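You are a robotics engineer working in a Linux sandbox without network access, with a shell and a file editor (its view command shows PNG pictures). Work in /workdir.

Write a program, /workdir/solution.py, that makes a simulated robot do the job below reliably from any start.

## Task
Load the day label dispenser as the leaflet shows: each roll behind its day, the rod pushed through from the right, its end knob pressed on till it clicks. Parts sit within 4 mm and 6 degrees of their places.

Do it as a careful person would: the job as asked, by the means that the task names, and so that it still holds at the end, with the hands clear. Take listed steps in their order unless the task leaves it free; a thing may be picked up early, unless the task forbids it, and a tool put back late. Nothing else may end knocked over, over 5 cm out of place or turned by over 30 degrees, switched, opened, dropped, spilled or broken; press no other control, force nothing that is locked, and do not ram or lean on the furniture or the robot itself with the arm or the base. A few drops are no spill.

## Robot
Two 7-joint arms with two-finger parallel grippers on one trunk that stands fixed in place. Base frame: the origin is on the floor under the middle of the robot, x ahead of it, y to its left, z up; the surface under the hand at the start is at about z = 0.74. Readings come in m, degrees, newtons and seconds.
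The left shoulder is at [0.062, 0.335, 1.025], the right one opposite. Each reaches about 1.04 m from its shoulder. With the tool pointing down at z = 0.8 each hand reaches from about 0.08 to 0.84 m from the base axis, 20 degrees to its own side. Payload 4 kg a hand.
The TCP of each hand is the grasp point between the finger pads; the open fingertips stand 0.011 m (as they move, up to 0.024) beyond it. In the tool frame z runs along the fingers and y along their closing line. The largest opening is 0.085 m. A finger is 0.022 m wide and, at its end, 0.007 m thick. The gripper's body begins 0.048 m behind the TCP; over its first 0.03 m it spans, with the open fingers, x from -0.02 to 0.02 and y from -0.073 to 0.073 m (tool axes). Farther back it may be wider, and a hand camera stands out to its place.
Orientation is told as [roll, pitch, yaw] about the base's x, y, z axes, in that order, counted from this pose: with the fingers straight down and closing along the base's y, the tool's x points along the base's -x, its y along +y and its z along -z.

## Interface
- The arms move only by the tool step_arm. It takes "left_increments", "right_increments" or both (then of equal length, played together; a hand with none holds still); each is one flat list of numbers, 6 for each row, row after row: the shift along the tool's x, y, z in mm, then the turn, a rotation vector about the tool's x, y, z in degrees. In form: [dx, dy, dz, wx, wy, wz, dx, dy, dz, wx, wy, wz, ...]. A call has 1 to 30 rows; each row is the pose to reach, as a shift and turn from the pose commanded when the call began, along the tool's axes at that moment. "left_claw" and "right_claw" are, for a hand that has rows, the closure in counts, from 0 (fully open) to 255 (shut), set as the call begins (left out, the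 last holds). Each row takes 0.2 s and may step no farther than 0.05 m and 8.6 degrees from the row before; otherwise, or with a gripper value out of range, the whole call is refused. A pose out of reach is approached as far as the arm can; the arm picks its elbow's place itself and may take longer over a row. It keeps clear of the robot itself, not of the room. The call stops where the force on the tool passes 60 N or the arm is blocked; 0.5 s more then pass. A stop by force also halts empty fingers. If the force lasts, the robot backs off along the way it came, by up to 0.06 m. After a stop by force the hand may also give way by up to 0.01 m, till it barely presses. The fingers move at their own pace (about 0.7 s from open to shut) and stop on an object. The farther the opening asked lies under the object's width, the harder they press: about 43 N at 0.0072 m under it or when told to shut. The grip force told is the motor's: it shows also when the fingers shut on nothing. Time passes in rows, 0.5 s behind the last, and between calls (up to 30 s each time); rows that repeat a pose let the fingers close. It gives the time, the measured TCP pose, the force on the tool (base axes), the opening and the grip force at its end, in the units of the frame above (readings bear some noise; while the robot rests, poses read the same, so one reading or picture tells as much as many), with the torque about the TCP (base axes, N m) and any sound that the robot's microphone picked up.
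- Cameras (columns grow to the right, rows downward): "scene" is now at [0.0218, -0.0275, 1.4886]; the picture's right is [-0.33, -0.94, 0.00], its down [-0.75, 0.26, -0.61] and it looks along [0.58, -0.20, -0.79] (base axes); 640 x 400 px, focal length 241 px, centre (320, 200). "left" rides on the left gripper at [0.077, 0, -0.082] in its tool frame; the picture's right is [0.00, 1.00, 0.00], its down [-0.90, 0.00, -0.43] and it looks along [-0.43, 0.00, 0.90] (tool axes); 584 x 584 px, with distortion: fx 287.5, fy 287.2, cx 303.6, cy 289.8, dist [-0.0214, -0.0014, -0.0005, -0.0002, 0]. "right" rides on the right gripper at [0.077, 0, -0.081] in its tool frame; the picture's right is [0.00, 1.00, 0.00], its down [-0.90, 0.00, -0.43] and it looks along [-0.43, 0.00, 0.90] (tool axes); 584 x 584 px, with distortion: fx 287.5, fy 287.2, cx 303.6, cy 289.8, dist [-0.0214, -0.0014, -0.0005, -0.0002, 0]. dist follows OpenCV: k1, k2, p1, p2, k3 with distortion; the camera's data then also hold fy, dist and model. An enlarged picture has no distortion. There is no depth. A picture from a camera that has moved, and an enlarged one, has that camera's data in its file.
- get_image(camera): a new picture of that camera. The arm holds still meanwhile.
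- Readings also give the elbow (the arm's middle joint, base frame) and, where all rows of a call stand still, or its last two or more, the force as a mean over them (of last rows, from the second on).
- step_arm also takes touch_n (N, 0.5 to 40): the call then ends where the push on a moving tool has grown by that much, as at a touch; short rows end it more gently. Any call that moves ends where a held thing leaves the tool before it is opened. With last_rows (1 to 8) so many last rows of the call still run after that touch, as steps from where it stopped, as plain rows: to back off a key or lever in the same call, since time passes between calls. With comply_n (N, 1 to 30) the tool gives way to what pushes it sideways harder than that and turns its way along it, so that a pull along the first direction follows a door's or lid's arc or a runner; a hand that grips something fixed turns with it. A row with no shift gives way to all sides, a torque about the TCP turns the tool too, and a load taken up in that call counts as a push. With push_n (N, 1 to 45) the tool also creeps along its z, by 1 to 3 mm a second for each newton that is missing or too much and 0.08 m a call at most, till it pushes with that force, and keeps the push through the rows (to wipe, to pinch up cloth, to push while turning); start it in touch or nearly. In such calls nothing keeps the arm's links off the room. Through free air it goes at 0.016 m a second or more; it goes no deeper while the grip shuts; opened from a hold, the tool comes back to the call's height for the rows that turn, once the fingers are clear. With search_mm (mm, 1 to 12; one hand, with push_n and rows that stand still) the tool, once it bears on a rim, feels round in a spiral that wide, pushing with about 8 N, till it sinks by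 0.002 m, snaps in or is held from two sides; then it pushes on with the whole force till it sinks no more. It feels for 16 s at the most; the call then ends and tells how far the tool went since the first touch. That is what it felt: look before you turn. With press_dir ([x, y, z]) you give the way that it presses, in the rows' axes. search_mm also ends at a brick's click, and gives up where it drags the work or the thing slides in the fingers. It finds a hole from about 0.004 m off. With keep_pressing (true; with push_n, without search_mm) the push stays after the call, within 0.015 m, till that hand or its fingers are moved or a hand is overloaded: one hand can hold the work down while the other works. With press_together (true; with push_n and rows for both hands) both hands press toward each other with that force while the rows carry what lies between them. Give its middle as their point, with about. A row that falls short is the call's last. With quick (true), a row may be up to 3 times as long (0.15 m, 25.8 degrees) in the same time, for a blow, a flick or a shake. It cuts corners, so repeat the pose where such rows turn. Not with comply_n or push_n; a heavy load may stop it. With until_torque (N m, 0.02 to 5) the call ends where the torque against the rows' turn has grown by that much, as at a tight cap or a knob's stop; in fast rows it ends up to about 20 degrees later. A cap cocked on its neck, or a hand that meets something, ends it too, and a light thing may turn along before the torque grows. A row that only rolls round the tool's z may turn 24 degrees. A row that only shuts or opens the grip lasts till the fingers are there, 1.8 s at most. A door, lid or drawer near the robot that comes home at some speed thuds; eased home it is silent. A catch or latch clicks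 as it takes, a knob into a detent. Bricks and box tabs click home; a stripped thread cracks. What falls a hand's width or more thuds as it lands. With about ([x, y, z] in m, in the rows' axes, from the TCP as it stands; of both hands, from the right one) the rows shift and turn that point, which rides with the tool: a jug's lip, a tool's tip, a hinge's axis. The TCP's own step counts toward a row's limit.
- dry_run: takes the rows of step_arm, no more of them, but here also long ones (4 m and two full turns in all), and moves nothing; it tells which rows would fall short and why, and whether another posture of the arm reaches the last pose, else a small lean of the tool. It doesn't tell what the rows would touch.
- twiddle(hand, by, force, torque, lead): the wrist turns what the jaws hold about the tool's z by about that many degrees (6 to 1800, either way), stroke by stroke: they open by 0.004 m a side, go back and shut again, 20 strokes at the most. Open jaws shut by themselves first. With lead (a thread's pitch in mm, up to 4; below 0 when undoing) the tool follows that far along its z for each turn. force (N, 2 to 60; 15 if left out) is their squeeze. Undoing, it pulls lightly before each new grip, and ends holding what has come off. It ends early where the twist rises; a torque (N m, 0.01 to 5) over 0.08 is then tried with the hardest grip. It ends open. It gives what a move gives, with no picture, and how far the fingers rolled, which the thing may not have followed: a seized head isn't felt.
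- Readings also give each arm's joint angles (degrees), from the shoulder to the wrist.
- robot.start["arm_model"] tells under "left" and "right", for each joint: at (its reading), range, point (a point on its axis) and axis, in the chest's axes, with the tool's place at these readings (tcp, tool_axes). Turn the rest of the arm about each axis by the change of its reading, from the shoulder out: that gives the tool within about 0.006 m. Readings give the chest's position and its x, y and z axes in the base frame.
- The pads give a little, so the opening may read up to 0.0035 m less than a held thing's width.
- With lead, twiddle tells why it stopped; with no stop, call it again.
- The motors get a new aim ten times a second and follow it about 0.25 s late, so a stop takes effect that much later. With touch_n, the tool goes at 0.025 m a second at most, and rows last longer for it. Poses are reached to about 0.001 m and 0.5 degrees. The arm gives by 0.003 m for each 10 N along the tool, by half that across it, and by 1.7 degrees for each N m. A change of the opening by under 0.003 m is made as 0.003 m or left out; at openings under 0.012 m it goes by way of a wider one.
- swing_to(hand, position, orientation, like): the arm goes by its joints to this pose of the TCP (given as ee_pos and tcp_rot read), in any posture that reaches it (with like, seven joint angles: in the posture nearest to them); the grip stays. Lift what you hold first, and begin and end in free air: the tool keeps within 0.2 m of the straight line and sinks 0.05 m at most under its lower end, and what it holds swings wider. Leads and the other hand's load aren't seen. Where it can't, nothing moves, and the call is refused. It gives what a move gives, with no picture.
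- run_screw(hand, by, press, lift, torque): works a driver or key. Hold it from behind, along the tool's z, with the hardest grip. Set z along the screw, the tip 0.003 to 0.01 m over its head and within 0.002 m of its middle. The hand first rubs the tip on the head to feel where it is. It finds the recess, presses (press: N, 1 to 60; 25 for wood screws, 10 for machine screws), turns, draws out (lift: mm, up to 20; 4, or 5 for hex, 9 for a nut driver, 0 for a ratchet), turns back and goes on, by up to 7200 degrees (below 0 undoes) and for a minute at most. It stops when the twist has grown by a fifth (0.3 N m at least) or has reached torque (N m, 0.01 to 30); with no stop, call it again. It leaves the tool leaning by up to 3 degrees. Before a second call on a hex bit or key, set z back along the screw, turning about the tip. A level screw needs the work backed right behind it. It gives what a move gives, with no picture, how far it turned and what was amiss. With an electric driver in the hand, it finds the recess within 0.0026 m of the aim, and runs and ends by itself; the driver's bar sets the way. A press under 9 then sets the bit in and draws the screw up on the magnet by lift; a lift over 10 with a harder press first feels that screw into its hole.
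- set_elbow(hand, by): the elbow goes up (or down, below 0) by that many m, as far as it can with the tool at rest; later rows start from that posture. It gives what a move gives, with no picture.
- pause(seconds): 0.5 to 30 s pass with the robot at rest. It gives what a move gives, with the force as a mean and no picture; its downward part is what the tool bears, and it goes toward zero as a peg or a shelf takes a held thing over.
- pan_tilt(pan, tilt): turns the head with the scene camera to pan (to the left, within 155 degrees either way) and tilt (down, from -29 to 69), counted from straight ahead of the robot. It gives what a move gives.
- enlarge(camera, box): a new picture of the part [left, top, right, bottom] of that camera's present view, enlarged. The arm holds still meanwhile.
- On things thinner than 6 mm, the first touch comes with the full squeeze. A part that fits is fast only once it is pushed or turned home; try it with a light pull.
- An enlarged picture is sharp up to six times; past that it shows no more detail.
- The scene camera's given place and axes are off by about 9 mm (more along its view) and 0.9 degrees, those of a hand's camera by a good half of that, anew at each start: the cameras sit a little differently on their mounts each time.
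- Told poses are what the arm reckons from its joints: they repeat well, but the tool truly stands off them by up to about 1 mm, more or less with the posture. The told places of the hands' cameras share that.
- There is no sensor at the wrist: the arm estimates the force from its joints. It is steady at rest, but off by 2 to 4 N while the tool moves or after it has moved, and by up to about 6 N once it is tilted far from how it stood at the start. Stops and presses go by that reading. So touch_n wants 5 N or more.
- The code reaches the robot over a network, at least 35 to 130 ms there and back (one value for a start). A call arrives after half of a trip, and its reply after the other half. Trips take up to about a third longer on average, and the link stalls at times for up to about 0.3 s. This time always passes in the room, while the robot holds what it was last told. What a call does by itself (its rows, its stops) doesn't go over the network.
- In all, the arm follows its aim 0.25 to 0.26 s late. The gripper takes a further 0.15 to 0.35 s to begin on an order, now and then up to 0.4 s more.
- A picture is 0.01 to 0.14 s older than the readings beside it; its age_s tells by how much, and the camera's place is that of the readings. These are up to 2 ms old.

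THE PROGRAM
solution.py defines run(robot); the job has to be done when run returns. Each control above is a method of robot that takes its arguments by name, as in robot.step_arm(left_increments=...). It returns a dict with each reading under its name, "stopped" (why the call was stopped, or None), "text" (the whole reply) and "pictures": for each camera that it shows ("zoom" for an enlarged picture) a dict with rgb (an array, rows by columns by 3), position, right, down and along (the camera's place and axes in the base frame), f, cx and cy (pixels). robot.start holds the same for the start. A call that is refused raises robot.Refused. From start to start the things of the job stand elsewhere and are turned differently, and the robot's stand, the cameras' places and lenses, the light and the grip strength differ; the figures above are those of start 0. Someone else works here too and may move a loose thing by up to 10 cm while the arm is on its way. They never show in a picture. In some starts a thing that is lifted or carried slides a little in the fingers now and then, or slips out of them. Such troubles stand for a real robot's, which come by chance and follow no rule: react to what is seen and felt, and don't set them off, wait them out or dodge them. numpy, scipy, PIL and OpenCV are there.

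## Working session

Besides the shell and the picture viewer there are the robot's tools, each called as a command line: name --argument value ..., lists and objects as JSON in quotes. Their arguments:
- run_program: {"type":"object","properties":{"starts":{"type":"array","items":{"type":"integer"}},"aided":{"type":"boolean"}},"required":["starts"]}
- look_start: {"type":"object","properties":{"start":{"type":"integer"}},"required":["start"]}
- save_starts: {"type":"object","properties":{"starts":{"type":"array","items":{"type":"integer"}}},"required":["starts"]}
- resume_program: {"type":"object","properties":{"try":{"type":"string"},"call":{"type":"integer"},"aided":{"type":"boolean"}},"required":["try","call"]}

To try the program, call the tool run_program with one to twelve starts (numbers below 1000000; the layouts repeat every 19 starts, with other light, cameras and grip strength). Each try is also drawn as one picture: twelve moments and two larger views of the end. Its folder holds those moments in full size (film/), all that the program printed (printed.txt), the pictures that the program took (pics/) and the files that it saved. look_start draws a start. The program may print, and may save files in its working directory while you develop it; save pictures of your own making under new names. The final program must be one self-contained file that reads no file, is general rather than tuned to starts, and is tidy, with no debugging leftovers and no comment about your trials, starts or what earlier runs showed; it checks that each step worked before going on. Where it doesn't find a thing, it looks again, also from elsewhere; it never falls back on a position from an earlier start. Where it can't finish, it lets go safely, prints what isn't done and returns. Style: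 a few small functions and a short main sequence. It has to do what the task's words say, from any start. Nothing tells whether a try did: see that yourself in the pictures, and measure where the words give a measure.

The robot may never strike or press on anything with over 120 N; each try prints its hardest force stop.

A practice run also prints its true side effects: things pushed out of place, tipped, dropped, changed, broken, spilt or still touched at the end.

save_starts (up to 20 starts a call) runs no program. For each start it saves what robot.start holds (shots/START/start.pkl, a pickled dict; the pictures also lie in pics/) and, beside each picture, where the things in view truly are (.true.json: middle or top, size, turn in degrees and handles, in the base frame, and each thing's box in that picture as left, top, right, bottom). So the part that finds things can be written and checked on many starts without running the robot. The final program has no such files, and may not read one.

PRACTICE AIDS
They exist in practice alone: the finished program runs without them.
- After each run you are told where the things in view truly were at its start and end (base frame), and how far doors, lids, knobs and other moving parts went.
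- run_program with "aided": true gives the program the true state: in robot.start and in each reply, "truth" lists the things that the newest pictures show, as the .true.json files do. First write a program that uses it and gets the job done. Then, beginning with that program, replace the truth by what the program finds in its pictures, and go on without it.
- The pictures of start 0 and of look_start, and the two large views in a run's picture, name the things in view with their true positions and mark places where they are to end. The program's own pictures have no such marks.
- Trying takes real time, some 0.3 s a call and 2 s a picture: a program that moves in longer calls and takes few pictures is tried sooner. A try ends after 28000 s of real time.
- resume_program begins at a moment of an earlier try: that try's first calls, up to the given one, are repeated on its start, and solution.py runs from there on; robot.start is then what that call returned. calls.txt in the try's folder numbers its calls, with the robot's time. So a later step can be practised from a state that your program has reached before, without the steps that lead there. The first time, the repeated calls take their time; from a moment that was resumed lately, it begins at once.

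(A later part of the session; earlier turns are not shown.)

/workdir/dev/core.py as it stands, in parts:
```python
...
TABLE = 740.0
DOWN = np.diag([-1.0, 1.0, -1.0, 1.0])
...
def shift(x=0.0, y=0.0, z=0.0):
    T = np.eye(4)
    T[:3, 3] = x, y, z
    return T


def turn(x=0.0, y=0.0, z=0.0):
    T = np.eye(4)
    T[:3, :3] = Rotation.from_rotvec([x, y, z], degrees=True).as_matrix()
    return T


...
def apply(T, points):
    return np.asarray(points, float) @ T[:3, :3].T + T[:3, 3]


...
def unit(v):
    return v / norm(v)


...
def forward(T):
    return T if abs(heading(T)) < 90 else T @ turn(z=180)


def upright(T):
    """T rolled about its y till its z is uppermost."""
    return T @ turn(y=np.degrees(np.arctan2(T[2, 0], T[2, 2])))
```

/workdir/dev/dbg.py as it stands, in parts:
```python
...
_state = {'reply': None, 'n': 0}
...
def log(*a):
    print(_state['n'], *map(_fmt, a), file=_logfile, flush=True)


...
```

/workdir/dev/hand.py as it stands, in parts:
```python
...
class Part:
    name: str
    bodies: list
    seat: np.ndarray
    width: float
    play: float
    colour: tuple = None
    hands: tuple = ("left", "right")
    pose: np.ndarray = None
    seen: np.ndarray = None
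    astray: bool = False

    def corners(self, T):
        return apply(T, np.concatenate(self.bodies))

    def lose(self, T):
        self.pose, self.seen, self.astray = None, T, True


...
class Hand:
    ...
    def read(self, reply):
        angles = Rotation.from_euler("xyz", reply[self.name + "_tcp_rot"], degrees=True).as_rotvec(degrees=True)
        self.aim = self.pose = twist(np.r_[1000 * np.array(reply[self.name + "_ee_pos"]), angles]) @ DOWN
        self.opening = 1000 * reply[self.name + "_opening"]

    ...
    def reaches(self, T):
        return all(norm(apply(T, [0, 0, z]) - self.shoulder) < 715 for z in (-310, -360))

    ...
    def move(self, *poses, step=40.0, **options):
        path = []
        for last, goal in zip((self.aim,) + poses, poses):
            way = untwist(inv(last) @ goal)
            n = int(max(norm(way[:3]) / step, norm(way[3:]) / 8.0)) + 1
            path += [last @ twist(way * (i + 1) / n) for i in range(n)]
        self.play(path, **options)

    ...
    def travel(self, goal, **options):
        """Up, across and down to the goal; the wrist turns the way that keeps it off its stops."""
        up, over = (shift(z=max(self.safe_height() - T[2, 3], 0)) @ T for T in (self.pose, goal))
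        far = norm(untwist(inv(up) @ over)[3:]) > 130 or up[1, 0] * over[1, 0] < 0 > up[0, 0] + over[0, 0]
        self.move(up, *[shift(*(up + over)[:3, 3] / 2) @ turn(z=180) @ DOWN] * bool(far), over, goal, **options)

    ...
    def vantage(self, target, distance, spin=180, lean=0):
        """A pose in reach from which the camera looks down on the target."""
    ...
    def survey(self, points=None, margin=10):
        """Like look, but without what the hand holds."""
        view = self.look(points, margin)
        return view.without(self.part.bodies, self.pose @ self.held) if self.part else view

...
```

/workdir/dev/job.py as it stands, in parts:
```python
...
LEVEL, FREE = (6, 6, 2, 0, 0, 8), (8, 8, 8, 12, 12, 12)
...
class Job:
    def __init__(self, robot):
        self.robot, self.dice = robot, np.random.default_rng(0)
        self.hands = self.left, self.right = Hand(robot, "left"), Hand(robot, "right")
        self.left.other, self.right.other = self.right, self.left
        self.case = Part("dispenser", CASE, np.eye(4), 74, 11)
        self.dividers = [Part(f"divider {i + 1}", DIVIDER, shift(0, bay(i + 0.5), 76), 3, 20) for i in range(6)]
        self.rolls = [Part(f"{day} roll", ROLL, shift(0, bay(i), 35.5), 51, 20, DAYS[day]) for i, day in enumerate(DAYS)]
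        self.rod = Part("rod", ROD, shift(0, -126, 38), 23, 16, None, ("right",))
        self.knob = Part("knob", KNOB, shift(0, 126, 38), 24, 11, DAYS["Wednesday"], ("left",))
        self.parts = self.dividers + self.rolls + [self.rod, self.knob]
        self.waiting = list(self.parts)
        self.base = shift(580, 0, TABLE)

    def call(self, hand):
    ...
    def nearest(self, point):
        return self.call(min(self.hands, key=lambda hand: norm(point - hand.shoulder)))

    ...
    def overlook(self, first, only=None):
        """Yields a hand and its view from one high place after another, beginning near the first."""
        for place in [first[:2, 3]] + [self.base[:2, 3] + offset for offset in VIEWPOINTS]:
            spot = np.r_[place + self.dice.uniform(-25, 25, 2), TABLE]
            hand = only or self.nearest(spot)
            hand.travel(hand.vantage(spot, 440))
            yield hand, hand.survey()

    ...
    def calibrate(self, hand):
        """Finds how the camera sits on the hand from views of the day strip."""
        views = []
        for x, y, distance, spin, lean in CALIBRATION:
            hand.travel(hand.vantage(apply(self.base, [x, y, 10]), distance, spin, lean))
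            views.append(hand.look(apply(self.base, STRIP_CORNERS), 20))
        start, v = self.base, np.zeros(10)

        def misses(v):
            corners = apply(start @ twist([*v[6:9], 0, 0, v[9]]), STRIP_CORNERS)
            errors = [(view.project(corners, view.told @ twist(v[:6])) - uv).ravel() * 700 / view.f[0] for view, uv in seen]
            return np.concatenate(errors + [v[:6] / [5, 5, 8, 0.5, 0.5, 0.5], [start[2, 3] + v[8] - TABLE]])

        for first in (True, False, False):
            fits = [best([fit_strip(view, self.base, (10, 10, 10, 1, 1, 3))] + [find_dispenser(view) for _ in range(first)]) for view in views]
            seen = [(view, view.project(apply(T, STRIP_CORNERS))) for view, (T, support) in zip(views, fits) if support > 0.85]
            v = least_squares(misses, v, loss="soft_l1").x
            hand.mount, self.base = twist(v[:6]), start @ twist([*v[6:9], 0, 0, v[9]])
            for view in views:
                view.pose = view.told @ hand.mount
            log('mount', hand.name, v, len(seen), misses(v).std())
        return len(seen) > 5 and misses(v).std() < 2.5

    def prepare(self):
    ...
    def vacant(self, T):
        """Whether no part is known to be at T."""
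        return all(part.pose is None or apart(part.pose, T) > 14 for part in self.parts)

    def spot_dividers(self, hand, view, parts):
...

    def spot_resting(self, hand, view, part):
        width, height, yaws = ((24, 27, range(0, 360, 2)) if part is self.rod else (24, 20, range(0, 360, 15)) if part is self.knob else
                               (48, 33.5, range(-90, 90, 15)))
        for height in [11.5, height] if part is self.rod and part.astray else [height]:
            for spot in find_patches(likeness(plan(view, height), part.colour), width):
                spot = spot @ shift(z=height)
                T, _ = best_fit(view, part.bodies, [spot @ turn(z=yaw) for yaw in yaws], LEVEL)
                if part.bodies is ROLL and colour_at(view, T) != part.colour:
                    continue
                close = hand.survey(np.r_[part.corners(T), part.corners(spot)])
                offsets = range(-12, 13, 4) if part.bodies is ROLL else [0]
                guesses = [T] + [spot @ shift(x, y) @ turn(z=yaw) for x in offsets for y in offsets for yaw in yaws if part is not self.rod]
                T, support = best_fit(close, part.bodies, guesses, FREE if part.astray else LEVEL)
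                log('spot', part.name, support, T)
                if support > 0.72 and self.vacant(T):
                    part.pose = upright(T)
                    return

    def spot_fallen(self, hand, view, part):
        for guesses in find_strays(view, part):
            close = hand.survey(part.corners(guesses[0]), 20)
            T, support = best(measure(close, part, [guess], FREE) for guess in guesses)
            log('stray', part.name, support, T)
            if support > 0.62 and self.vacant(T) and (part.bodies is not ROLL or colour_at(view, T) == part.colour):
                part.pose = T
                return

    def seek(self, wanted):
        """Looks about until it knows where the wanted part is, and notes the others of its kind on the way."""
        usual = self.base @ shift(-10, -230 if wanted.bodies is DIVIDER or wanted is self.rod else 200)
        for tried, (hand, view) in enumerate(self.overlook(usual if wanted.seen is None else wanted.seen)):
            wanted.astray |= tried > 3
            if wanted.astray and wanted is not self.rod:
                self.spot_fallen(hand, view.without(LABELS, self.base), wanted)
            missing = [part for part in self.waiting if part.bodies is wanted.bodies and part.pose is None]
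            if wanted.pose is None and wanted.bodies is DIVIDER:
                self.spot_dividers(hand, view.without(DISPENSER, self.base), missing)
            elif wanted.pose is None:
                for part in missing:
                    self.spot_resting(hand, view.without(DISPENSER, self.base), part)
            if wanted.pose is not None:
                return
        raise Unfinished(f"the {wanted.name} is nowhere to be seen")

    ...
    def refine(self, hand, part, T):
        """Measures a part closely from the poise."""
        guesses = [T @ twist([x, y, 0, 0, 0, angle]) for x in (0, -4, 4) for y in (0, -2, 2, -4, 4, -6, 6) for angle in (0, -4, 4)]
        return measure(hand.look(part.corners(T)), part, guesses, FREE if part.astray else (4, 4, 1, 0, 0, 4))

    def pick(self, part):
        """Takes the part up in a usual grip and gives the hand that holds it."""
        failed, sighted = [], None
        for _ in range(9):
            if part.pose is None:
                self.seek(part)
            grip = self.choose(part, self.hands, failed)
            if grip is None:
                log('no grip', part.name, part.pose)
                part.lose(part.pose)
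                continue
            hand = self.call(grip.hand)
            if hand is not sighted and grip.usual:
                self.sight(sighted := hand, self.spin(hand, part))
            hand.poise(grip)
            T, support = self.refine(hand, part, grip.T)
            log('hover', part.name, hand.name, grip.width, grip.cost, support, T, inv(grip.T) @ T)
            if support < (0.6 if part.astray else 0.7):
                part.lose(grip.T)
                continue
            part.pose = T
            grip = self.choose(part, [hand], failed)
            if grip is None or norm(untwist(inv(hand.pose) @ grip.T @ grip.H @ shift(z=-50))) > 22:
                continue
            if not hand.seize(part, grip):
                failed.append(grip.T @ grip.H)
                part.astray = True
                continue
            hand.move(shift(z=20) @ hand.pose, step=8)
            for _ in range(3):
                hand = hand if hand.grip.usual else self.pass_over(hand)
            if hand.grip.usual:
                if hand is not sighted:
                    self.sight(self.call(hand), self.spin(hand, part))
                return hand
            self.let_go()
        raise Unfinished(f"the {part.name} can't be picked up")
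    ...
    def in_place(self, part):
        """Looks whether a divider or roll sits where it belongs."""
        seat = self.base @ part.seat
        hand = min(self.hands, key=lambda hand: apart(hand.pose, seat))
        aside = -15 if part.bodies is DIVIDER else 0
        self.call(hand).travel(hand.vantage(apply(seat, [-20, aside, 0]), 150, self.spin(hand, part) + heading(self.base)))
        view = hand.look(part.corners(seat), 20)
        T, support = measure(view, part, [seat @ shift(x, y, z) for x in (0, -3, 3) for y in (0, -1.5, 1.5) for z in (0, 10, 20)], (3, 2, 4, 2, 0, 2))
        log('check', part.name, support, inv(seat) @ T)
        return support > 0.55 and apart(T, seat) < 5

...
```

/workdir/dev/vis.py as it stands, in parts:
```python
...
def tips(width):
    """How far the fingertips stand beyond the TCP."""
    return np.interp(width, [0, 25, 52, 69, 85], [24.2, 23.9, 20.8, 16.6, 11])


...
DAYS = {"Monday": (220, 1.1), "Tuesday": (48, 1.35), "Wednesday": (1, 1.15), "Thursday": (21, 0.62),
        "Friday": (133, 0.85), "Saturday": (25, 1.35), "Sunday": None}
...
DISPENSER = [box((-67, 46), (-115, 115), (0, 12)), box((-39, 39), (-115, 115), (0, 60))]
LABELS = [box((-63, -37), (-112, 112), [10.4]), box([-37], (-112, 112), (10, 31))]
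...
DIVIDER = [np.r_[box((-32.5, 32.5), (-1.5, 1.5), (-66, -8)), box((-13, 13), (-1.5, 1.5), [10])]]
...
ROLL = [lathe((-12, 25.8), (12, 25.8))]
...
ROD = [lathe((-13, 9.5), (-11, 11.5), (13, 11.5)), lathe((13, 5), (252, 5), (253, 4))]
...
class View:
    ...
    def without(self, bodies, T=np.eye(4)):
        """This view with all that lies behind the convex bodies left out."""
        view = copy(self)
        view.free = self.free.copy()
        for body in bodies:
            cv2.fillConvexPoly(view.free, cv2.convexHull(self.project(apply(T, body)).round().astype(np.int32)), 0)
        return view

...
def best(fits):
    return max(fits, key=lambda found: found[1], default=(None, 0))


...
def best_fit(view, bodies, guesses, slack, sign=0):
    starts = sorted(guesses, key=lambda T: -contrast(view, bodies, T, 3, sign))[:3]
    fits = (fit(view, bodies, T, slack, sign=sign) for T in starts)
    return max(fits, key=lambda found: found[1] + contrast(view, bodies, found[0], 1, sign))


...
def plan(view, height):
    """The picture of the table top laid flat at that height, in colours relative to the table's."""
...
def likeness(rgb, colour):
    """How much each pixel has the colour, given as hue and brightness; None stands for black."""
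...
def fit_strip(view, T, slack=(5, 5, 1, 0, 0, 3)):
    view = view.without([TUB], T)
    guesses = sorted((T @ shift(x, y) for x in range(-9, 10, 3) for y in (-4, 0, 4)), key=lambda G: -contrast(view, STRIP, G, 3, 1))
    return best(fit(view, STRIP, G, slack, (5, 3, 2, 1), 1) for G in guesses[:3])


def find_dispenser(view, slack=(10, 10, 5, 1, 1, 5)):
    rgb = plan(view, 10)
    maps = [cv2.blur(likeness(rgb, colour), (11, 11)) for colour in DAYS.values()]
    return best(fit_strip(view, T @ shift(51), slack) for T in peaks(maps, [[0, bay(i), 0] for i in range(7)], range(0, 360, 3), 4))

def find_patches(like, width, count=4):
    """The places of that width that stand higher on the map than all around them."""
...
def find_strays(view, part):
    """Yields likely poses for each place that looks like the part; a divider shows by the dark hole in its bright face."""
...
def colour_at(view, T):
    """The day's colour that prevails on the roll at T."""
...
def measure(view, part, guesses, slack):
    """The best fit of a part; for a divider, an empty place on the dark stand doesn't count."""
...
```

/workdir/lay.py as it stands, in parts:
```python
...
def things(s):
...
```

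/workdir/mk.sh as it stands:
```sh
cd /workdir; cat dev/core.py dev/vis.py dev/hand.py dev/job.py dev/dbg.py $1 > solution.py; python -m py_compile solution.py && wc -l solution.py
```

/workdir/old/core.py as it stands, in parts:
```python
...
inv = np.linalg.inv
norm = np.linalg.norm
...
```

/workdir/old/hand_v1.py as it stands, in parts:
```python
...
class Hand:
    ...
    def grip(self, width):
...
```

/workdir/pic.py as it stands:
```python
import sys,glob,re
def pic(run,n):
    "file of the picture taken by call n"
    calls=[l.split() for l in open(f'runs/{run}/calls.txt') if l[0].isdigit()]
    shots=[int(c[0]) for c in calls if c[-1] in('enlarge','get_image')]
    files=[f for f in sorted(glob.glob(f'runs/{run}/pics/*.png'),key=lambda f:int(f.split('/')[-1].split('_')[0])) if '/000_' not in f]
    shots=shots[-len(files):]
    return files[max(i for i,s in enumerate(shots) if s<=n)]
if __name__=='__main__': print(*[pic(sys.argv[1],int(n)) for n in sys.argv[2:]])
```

View /tmp/a.png

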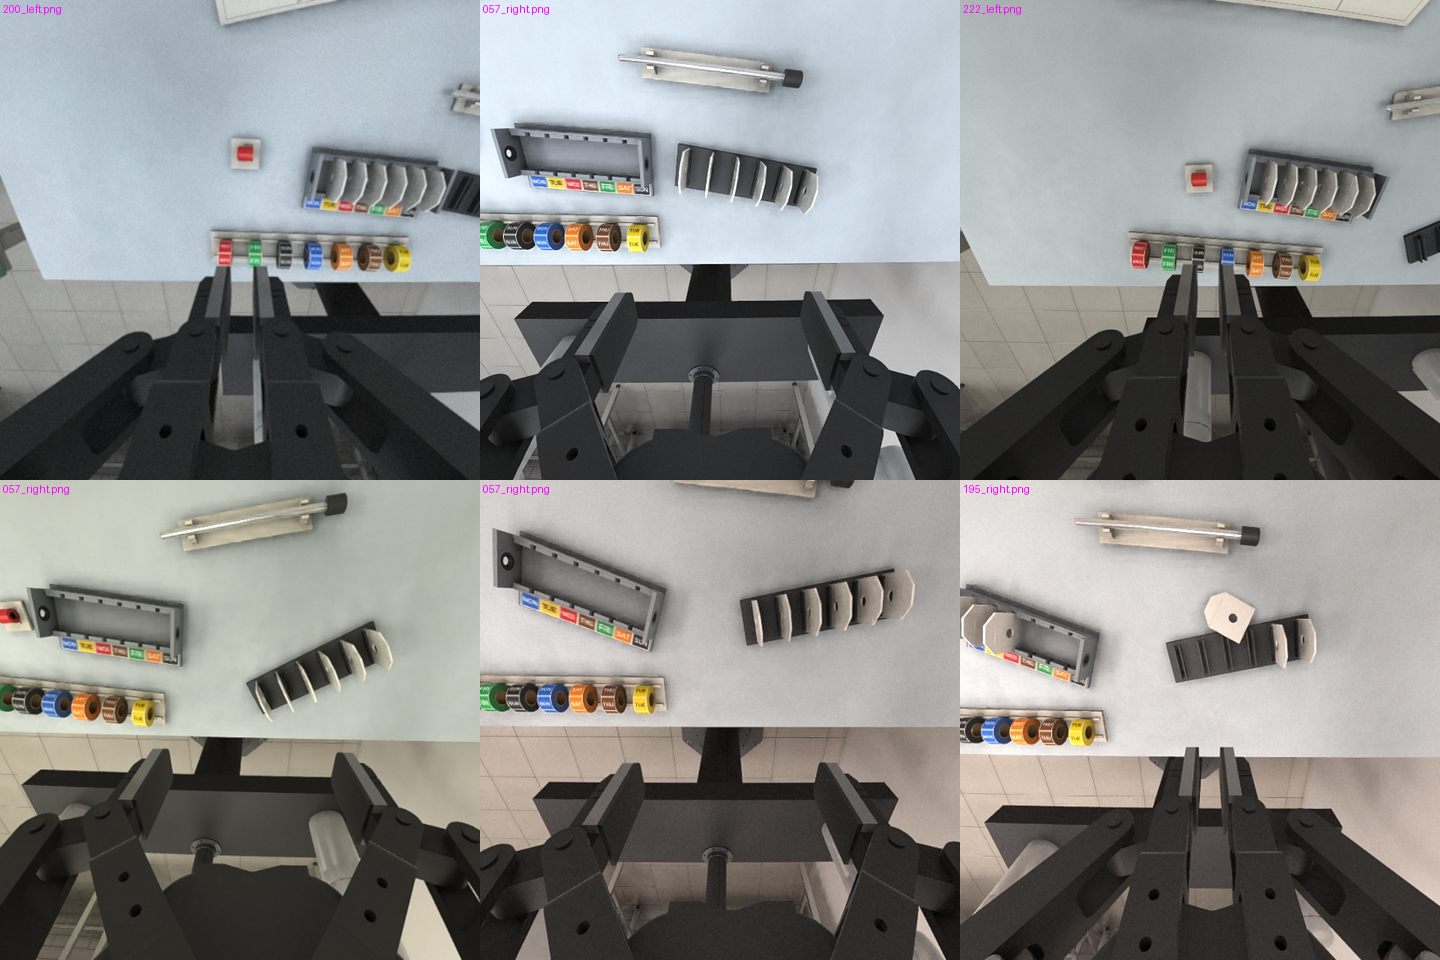

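```bash
cd /workdir && python -c "
import lay
for t in lay.things(7): print({k:v for k,v in t.items() if k!='box'})
" | cut -c1-260; head -c 1200 runs/020_start7/truth.txt; python mont.py /tmp/a.png 3 500 $(python pic.py 020_start7 176 181 186 195 199 204)
```

```text
{'name': 'label dispenser', 'centre': [0.615, 0.196, 0.768], 'size': [0.226, 0.109, 0.056], 'yaw': -111.0, 'tilt': 0, 'foot_top_z': [0.74, 0.796]}
{'name': 'roll divider', 'centre': [0.577, -0.075, 0.786], 'size': [0.003, 0.065, 0.076], 'yaw': -79.0, 'tilt': 0, 'foot_top_z': [0.748, 0.824]}
{'name': 'roll divider', 'centre': [0.585, -0.116, 0.786], 'size': [0.003, 0.065, 0.076], 'yaw': -79.0, 'tilt': 0, 'foot_top_z': [0.748, 0.824]}
{'name': 'roll divider', 'centre': [0.593, -0.157, 0.786], 'size': [0.003, 0.065, 0.076], 'yaw': -79.0, 'tilt': 0, 'foot_top_z': [0.748, 0.824]}
{'name': 'roll divider', 'centre': [0.601, -0.198, 0.786], 'size': [0.003, 0.065, 0.076], 'yaw': -79.0, 'tilt': 0, 'foot_top_z': [0.748, 0.824]}
{'name': 'roll divider', 'centre': [0.609, -0.24, 0.786], 'size': [0.003, 0.065, 0.076], 'yaw': -79.0, 'tilt': 0, 'foot_top_z': [0.748, 0.824]}
{'name': 'roll divider', 'centre': [0.618, -0.281, 0.786], 'size': [0.003, 0.065, 0.076], 'yaw': -79.0, 'tilt': 0, 'foot_top_z': [0.748, 0.824]}
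{'name': 'monday label roll', 'centre': [0.446, 0.292, 0.773], 'size': [0.051, 0.051, 0.024], 'yaw': -88.0, 'tilt': 90, 'foot_top_z': [0.748, 0.799]}
{'name': 'tuesday label roll', 'centre': [0.444, 0.124, 0.773], 'size': [0.051, 0.051, 0.024], 'yaw': -88.0, 'tilt': 90, 'foot_top_z': [0.748, 0.799]}
{'name': 'wednesday label roll', 'centre': [0.448, 0.46, 0.773], 'size': [0.051, 0.051, 0.024], 'yaw': -89.0, 'tilt': 90, 'foot_top_z': [0.748, 0.799]}
{'name': 'thursday label roll', 'centre': [0.444, 0.18, 0.773], 'size': [0.051, 0.051, 0.024], 'yaw': -89.0, 'tilt': 90, 'foot_top_z': [0.748, 0.799]}
{'name': 'friday label roll', 'centre': [0.447, 0.404, 0.773], 'size': [0.051, 0.051, 0.024], 'yaw': -88.0, 'tilt': 90, 'foot_top_z': [0.748, 0.799]}
{'name': 'saturday label roll', 'centre': [0.445, 0.236, 0.773], 'size': [0.051, 0.051, 0.024], 'yaw': -88.0, 'tilt': 90, 'foot_top_z': [0.748, 0.799]}
{'name': 'sunday label roll', 'centre': [0.446, 0.348, 0.773], 'size': [0.051, 0.051, 0.024], 'yaw': -89.0, 'tilt': 90, 'foot_top_z': [0.748, 0.799]}
{'name': 'dispenser rod', 'centre': [0.769, -0.062, 0.767], 'size': [0.023, 0.023, 0.266], 'yaw': 176.0, 'tilt': 90, 'foot_top_z': [0.755, 0.779]}
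{'name': 'end knob', 'centre': [0.638, 0.447, 0.76], 'size': [0.024, 0.024, 0.026], 'yaw': -36.0, 'tilt': 90, 'foot_top_z': [0.746, 0.773]}
2 [('label dispenser', [0.615, 0.196, 0.768], -111.0, 0), ('roll divider', [0.577, -0.075, 0.786], -79.0, 0), ('roll divider', [0.585, -0.116, 0.786], -79.0, 0), ('roll divider', [0.593, -0.157, 0.786], -79.0, 0), ('roll divider', [0.601, -0.198, 0.786], -79.0, 0), ('roll divider', [0.609, -0.24, 0.786], -79.0, 0), ('roll divider', [0.618, -0.281, 0.786], -79.0, 0), ('monday label roll', [0.446, 0.292, 0.773], -88.0, 90), ('tuesday label roll', [0.444, 0.124, 0.773], -88.0, 90), ('wednesday label roll', [0.448, 0.46, 0.773], -89.0, 90), ('thursday label roll', [0.444, 0.18, 0.773], -89.0, 90), ('friday label roll', [0.447, 0.404, 0.773], -88.0, 90), ('saturday label roll', [0.445, 0.236, 0.773], -88.0, 90), ('sunday label roll', [0.446, 0.348, 0.773], -89.0, 90), ('dispenser rod', [0.769, -0.062, 0.767], 176.0, 90), ('end knob', [0.638, 0.447, 0.76], -36.0, 90)]
4 [('label dispenser', [0.615, 0.196, 0.768], -111.0, 0), ('roll divider', [0.577, -0.075, 0.786], -79.0, 0), ('roll divider', [0.585, -0.116, 0.786], -79.0, 0), ('roll divider', [0.593, -0.157, 0.786], -79.0, 0), ('roll divider', [0.601, -0.198, 0.786], -79.0, 0), ('roll divider', [0.609, -0.24, 0.786], -79.0, 0), ('roll d
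```

View /tmp/a.png

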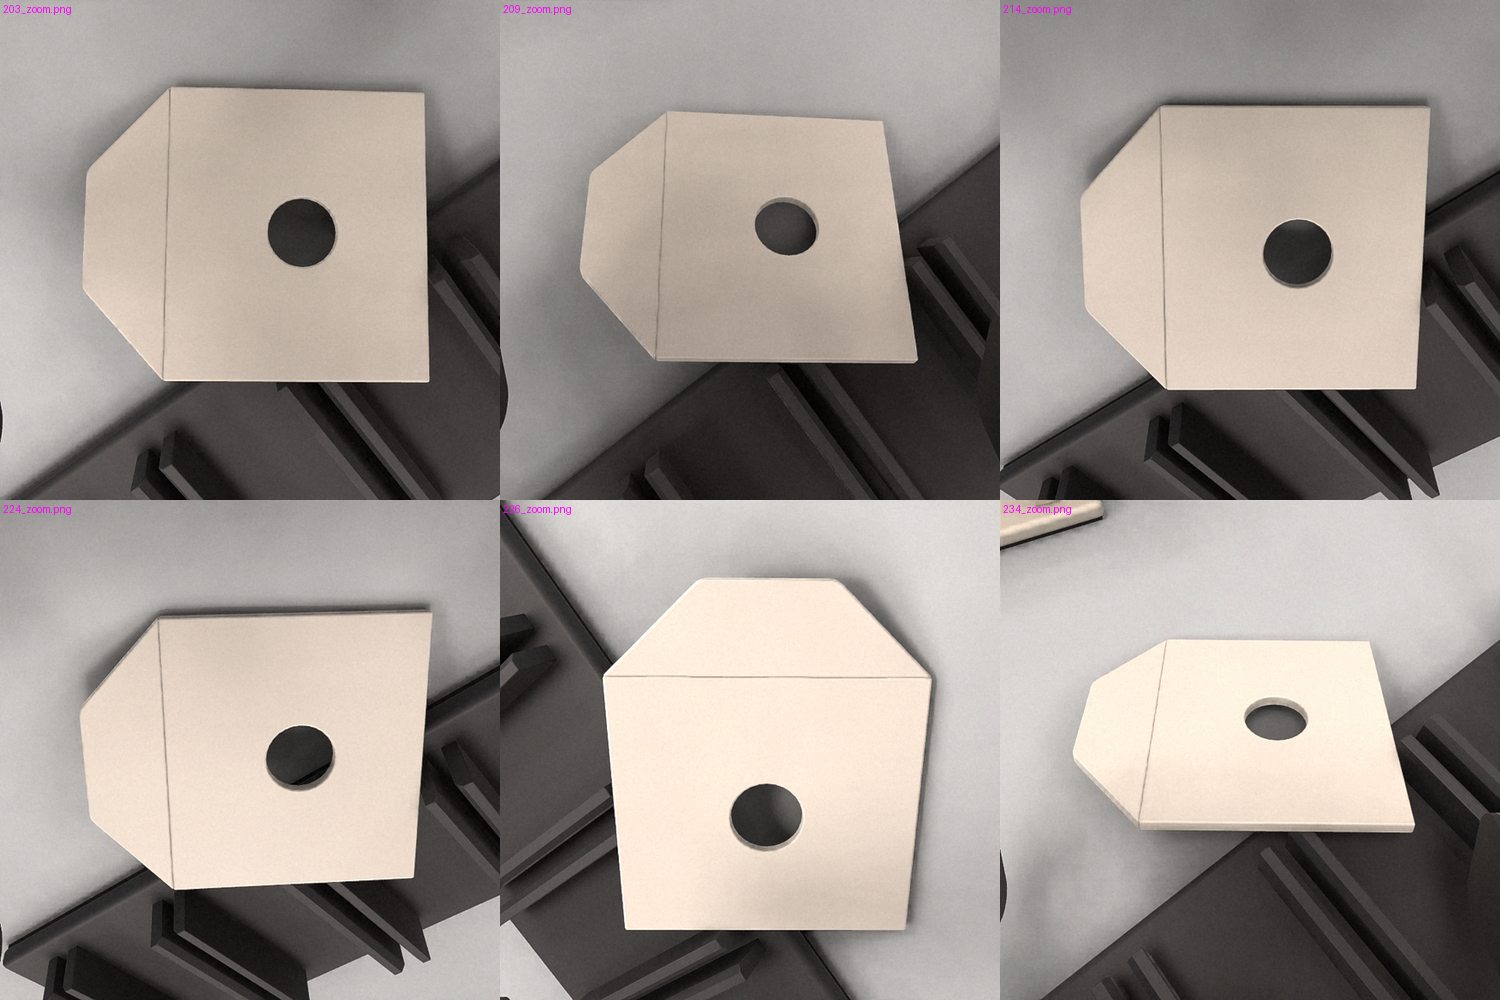

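```bash
cd /workdir && python - <<'E'
import re
def sub(f,a,b,n=1):
    s=open(f).read(); assert s.count(a)>=1,(f,a); open(f,'w').write(s.replace(a,b) if n==0 else s.replace(a,b,n))
J='dev/job.py'; H='dev/hand.py'; V='dev/vis.py'
sub(H,"""    play: float
    colour""","""    play: float
    near: tuple = (0, 0)
    colour""")
sub(J,"76), 3, 20) for","76), 3, 20, (-80, -280)) for")
sub(J,"51, 20, DAYS[day])","51, 20, (-140, 110), DAYS[day])")
sub(J,"23, 16, None,","23, 16, (80, -240), None,")
sub(J,"24, 11, DAYS","24, 11, (30, 220), DAYS")
sub(J,"""        self.base = shift(580, 0, TABLE)
""","""        self.base, self.home = shift(580, 0, TABLE), None
""")
sub(J,"hand.travel(hand.vantage(spot, 440))","hand.travel(hand.vantage(spot, 440), width=None if hand.part else 85)")
sub(J,"""        usual = self.base @ shift(-10, -230 if wanted.bodies is DIVIDER or wanted is self.rod else 200)
""","""        usual = forward(self.base) @ shift(*wanted.near)
""")
sub(J,"""        for first in (True, False, False):
            fits = [best([fit_strip(view, self.base, (10, 10, 10, 1, 1, 3))] + [find_dispenser(view) for _ in range(first)]) for view in views]
""","""        for _ in range(2):
            fits = (fit_strip(view, self.base, (10, 10, 10, 1, 1, 3)) for view in views)
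            fits = [found if found[1] > 0.9 else find_dispenser(view) for view, found in zip(views, fits)]
""")
s=open(J).read()
a=s.index("    def spot_resting"); b=s.index("    def seek(self, wanted)")
s=s[:a]+'''    def spot_resting(self, hand, view, part):
        width, height, yaws = ((24, 27, range(0, 360, 2)) if part is self.rod else (24, 20, range(0, 360, 15)) if part is self.knob else
                               (48, 33.5, range(-90, 90, 15)))
        for height in [height, 11.5] if part is self.rod and part.astray else [height]:
            for spot in find_patches(likeness(plan(view, height), part.colour), width):
                spot = spot @ shift(z=height)
                T, _ = best_fit(view, part.bodies, [spot @ turn(z=yaw) for yaw in yaws], LEVEL)
                if part.bodies is ROLL and colour_at(view, T) != part.colour:
                    continue
                close = hand.survey(np.r_[part.corners(T), part.corners(spot)])
                if part is self.rod:
                    guesses = [T @ shift(x, y) @ turn(z=yaw) for x in (-3, 0, 3) for y in (-4, 0, 4) for yaw in np.arange(-3, 3.1, 0.5)]
                else:
                    guesses = [T] + [spot @ shift(x, y) @ turn(z=yaw) for x, y in product(range(-12, 13, 4), repeat=2) for yaw in yaws]
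                T, _ = best_fit(close, part.bodies, guesses, LEVEL)
                T, support = measure(close, part, [T], FREE if part.astray else LEVEL)
                log('spot', part.name, support, T)
                if support > 0.78 and self.vacant(T):
                    part.pose = upright(T)
                    return

    def spot_fallen(self, hand, view, part):
        fits = []
        for guesses in find_strays(view, part):
            close = hand.survey(part.corners(guesses[0]), 20)
            T, support = best(measure(close, part, [guess], FREE) for guess in guesses)
            log('stray', part.name, support, T)
            if self.vacant(T) and (part.bodies is not ROLL or colour_at(view, T) == part.colour):
                fits.append((T, support))
                if support > 0.85:
                    break
        T, support = best(fits)
        if support > 0.6:
            hand.travel(hand.vantage(part.corners(T).mean(0), 190))
            T, support = self.refine(hand, part, T)
            log('study', part.name, support, T)
            part.pose = T if support > 0.72 else None

'''+s[b:]
s=s.replace('''            if wanted.astray and wanted is not self.rod:
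                self.spot_fallen(hand, view.without(LABELS, self.base), wanted)
            missing = [part for part in self.waiting if part.bodies is wanted.bodies and part.pose is None]
            if wanted.pose is None and wanted.bodies is DIVIDER:
                self.spot_dividers(hand, view.without(DISPENSER, self.base), missing)
            elif wanted.pose is None:
                for part in missing:
                    self.spot_resting(hand, view.without(DISPENSER, self.base), part)
''','''            missing = [part for part in self.waiting if part.bodies is wanted.bodies and part.pose is None]
            if wanted.bodies is DIVIDER:
                self.spot_dividers(hand, view.without(DISPENSER, self.base), missing)
            else:
                for part in missing:
                    self.spot_resting(hand, view.without(DISPENSER, self.base), part)
            if wanted.pose is None and wanted.astray and wanted is not self.rod:
                self.spot_fallen(hand, view.without(LABELS, self.base), wanted)
''')
s=s.replace('''            if grip is None:
                log('no grip', part.name, part.pose)
                part.lose(part.pose)
                continue
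''','''            if grip is None:
                log('no grip', part.name, part.pose)
                self.dislodge(part)
                continue
''')
s=s.replace('''                failed.append(grip.T @ grip.H)
                part.astray = True
                continue
''','''                failed.append(grip.T @ grip.H)
                self.dislodge(part)
                continue
''')
s=s.replace('''    def pick(self, part):''','''    def dislodge(self, part):
        """Draws a divider that lies awkwardly down its slope with the fingertips. Any part is looked for anew."""
        T = part.pose
        normal = T[:3, 1] * np.sign(T[2, 1])
        if part.bodies is DIVIDER and normal[2] > 0.7:
            way = unit(np.r_[normal[:2] + self.dice.normal(0, 0.03, 2), 0])
            spot = apply(T, [0, 0, -26]) + 12 * np.cross(normal, np.cross(way, normal))
            hand = self.nearest(spot)
            H = next(H for H in (shift(*spot) @ turn(y=-lean) @ turn(z=180) @ DOWN @ shift(z=-tips(0)) for lean in range(0, 90, 5)) if hand.reaches(H))
            hand.travel(shift(z=20) @ H, width=12)
            hand.move(shift(z=-10) @ H, step=3, touch_n=6)
            log('drag', inv(H) @ hand.pose, way)
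            hand.move(shift(*50 * way) @ hand.pose, step=3, push_n=7)
            log('dragged', inv(H) @ hand.pose)
            hand.move(shift(z=30) @ hand.pose)
        part.lose(T)

    def pick(self, part):''')
s=s.replace('''        T, support = measure(view, part, [seat @ shift(x, y, z) for x in (0, -3, 3) for y in (0, -1.5, 1.5) for z in (0, 10, 20)], (3, 2, 4, 2, 0, 2))
''','''        heights, slack = ((0, 10, 20), 4) if part.bodies is DIVIDER else ([0], 0)
        T, support = measure(view, part, [seat @ shift(x, y, z) for x in (0, -3, 3) for y in (0, -1.5, 1.5) for z in heights], (3, 2, slack, 2, 0, 2))
''')
open(J,'w').write(s)
E
cat > dev/t.py <<'E'
def _run(robot):
    job = Job(robot)
    _state['job'] = job
    job.prepare()
    truth = robot.get_image(camera='scene')['truth']
    for part in [job.rod] + job.dividers + job.rolls + [job.knob]:
        if part.pose is None:
            job.seek(part)
        mid = apply(part.pose, [0, 0, -28] if part.bodies is DIVIDER else [0, 120, 0] if part.bodies is ROD else [0, 0, 0])
        t = min(truth, key=lambda t: norm(1000 * np.array(t['centre']) - mid))
        log('FOUND', part.name, t['name'], 1000 * np.array(t['centre']) - mid, part.astray)
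E
sh mk.sh dev/t.py
```

```text
1254 solution.py
```

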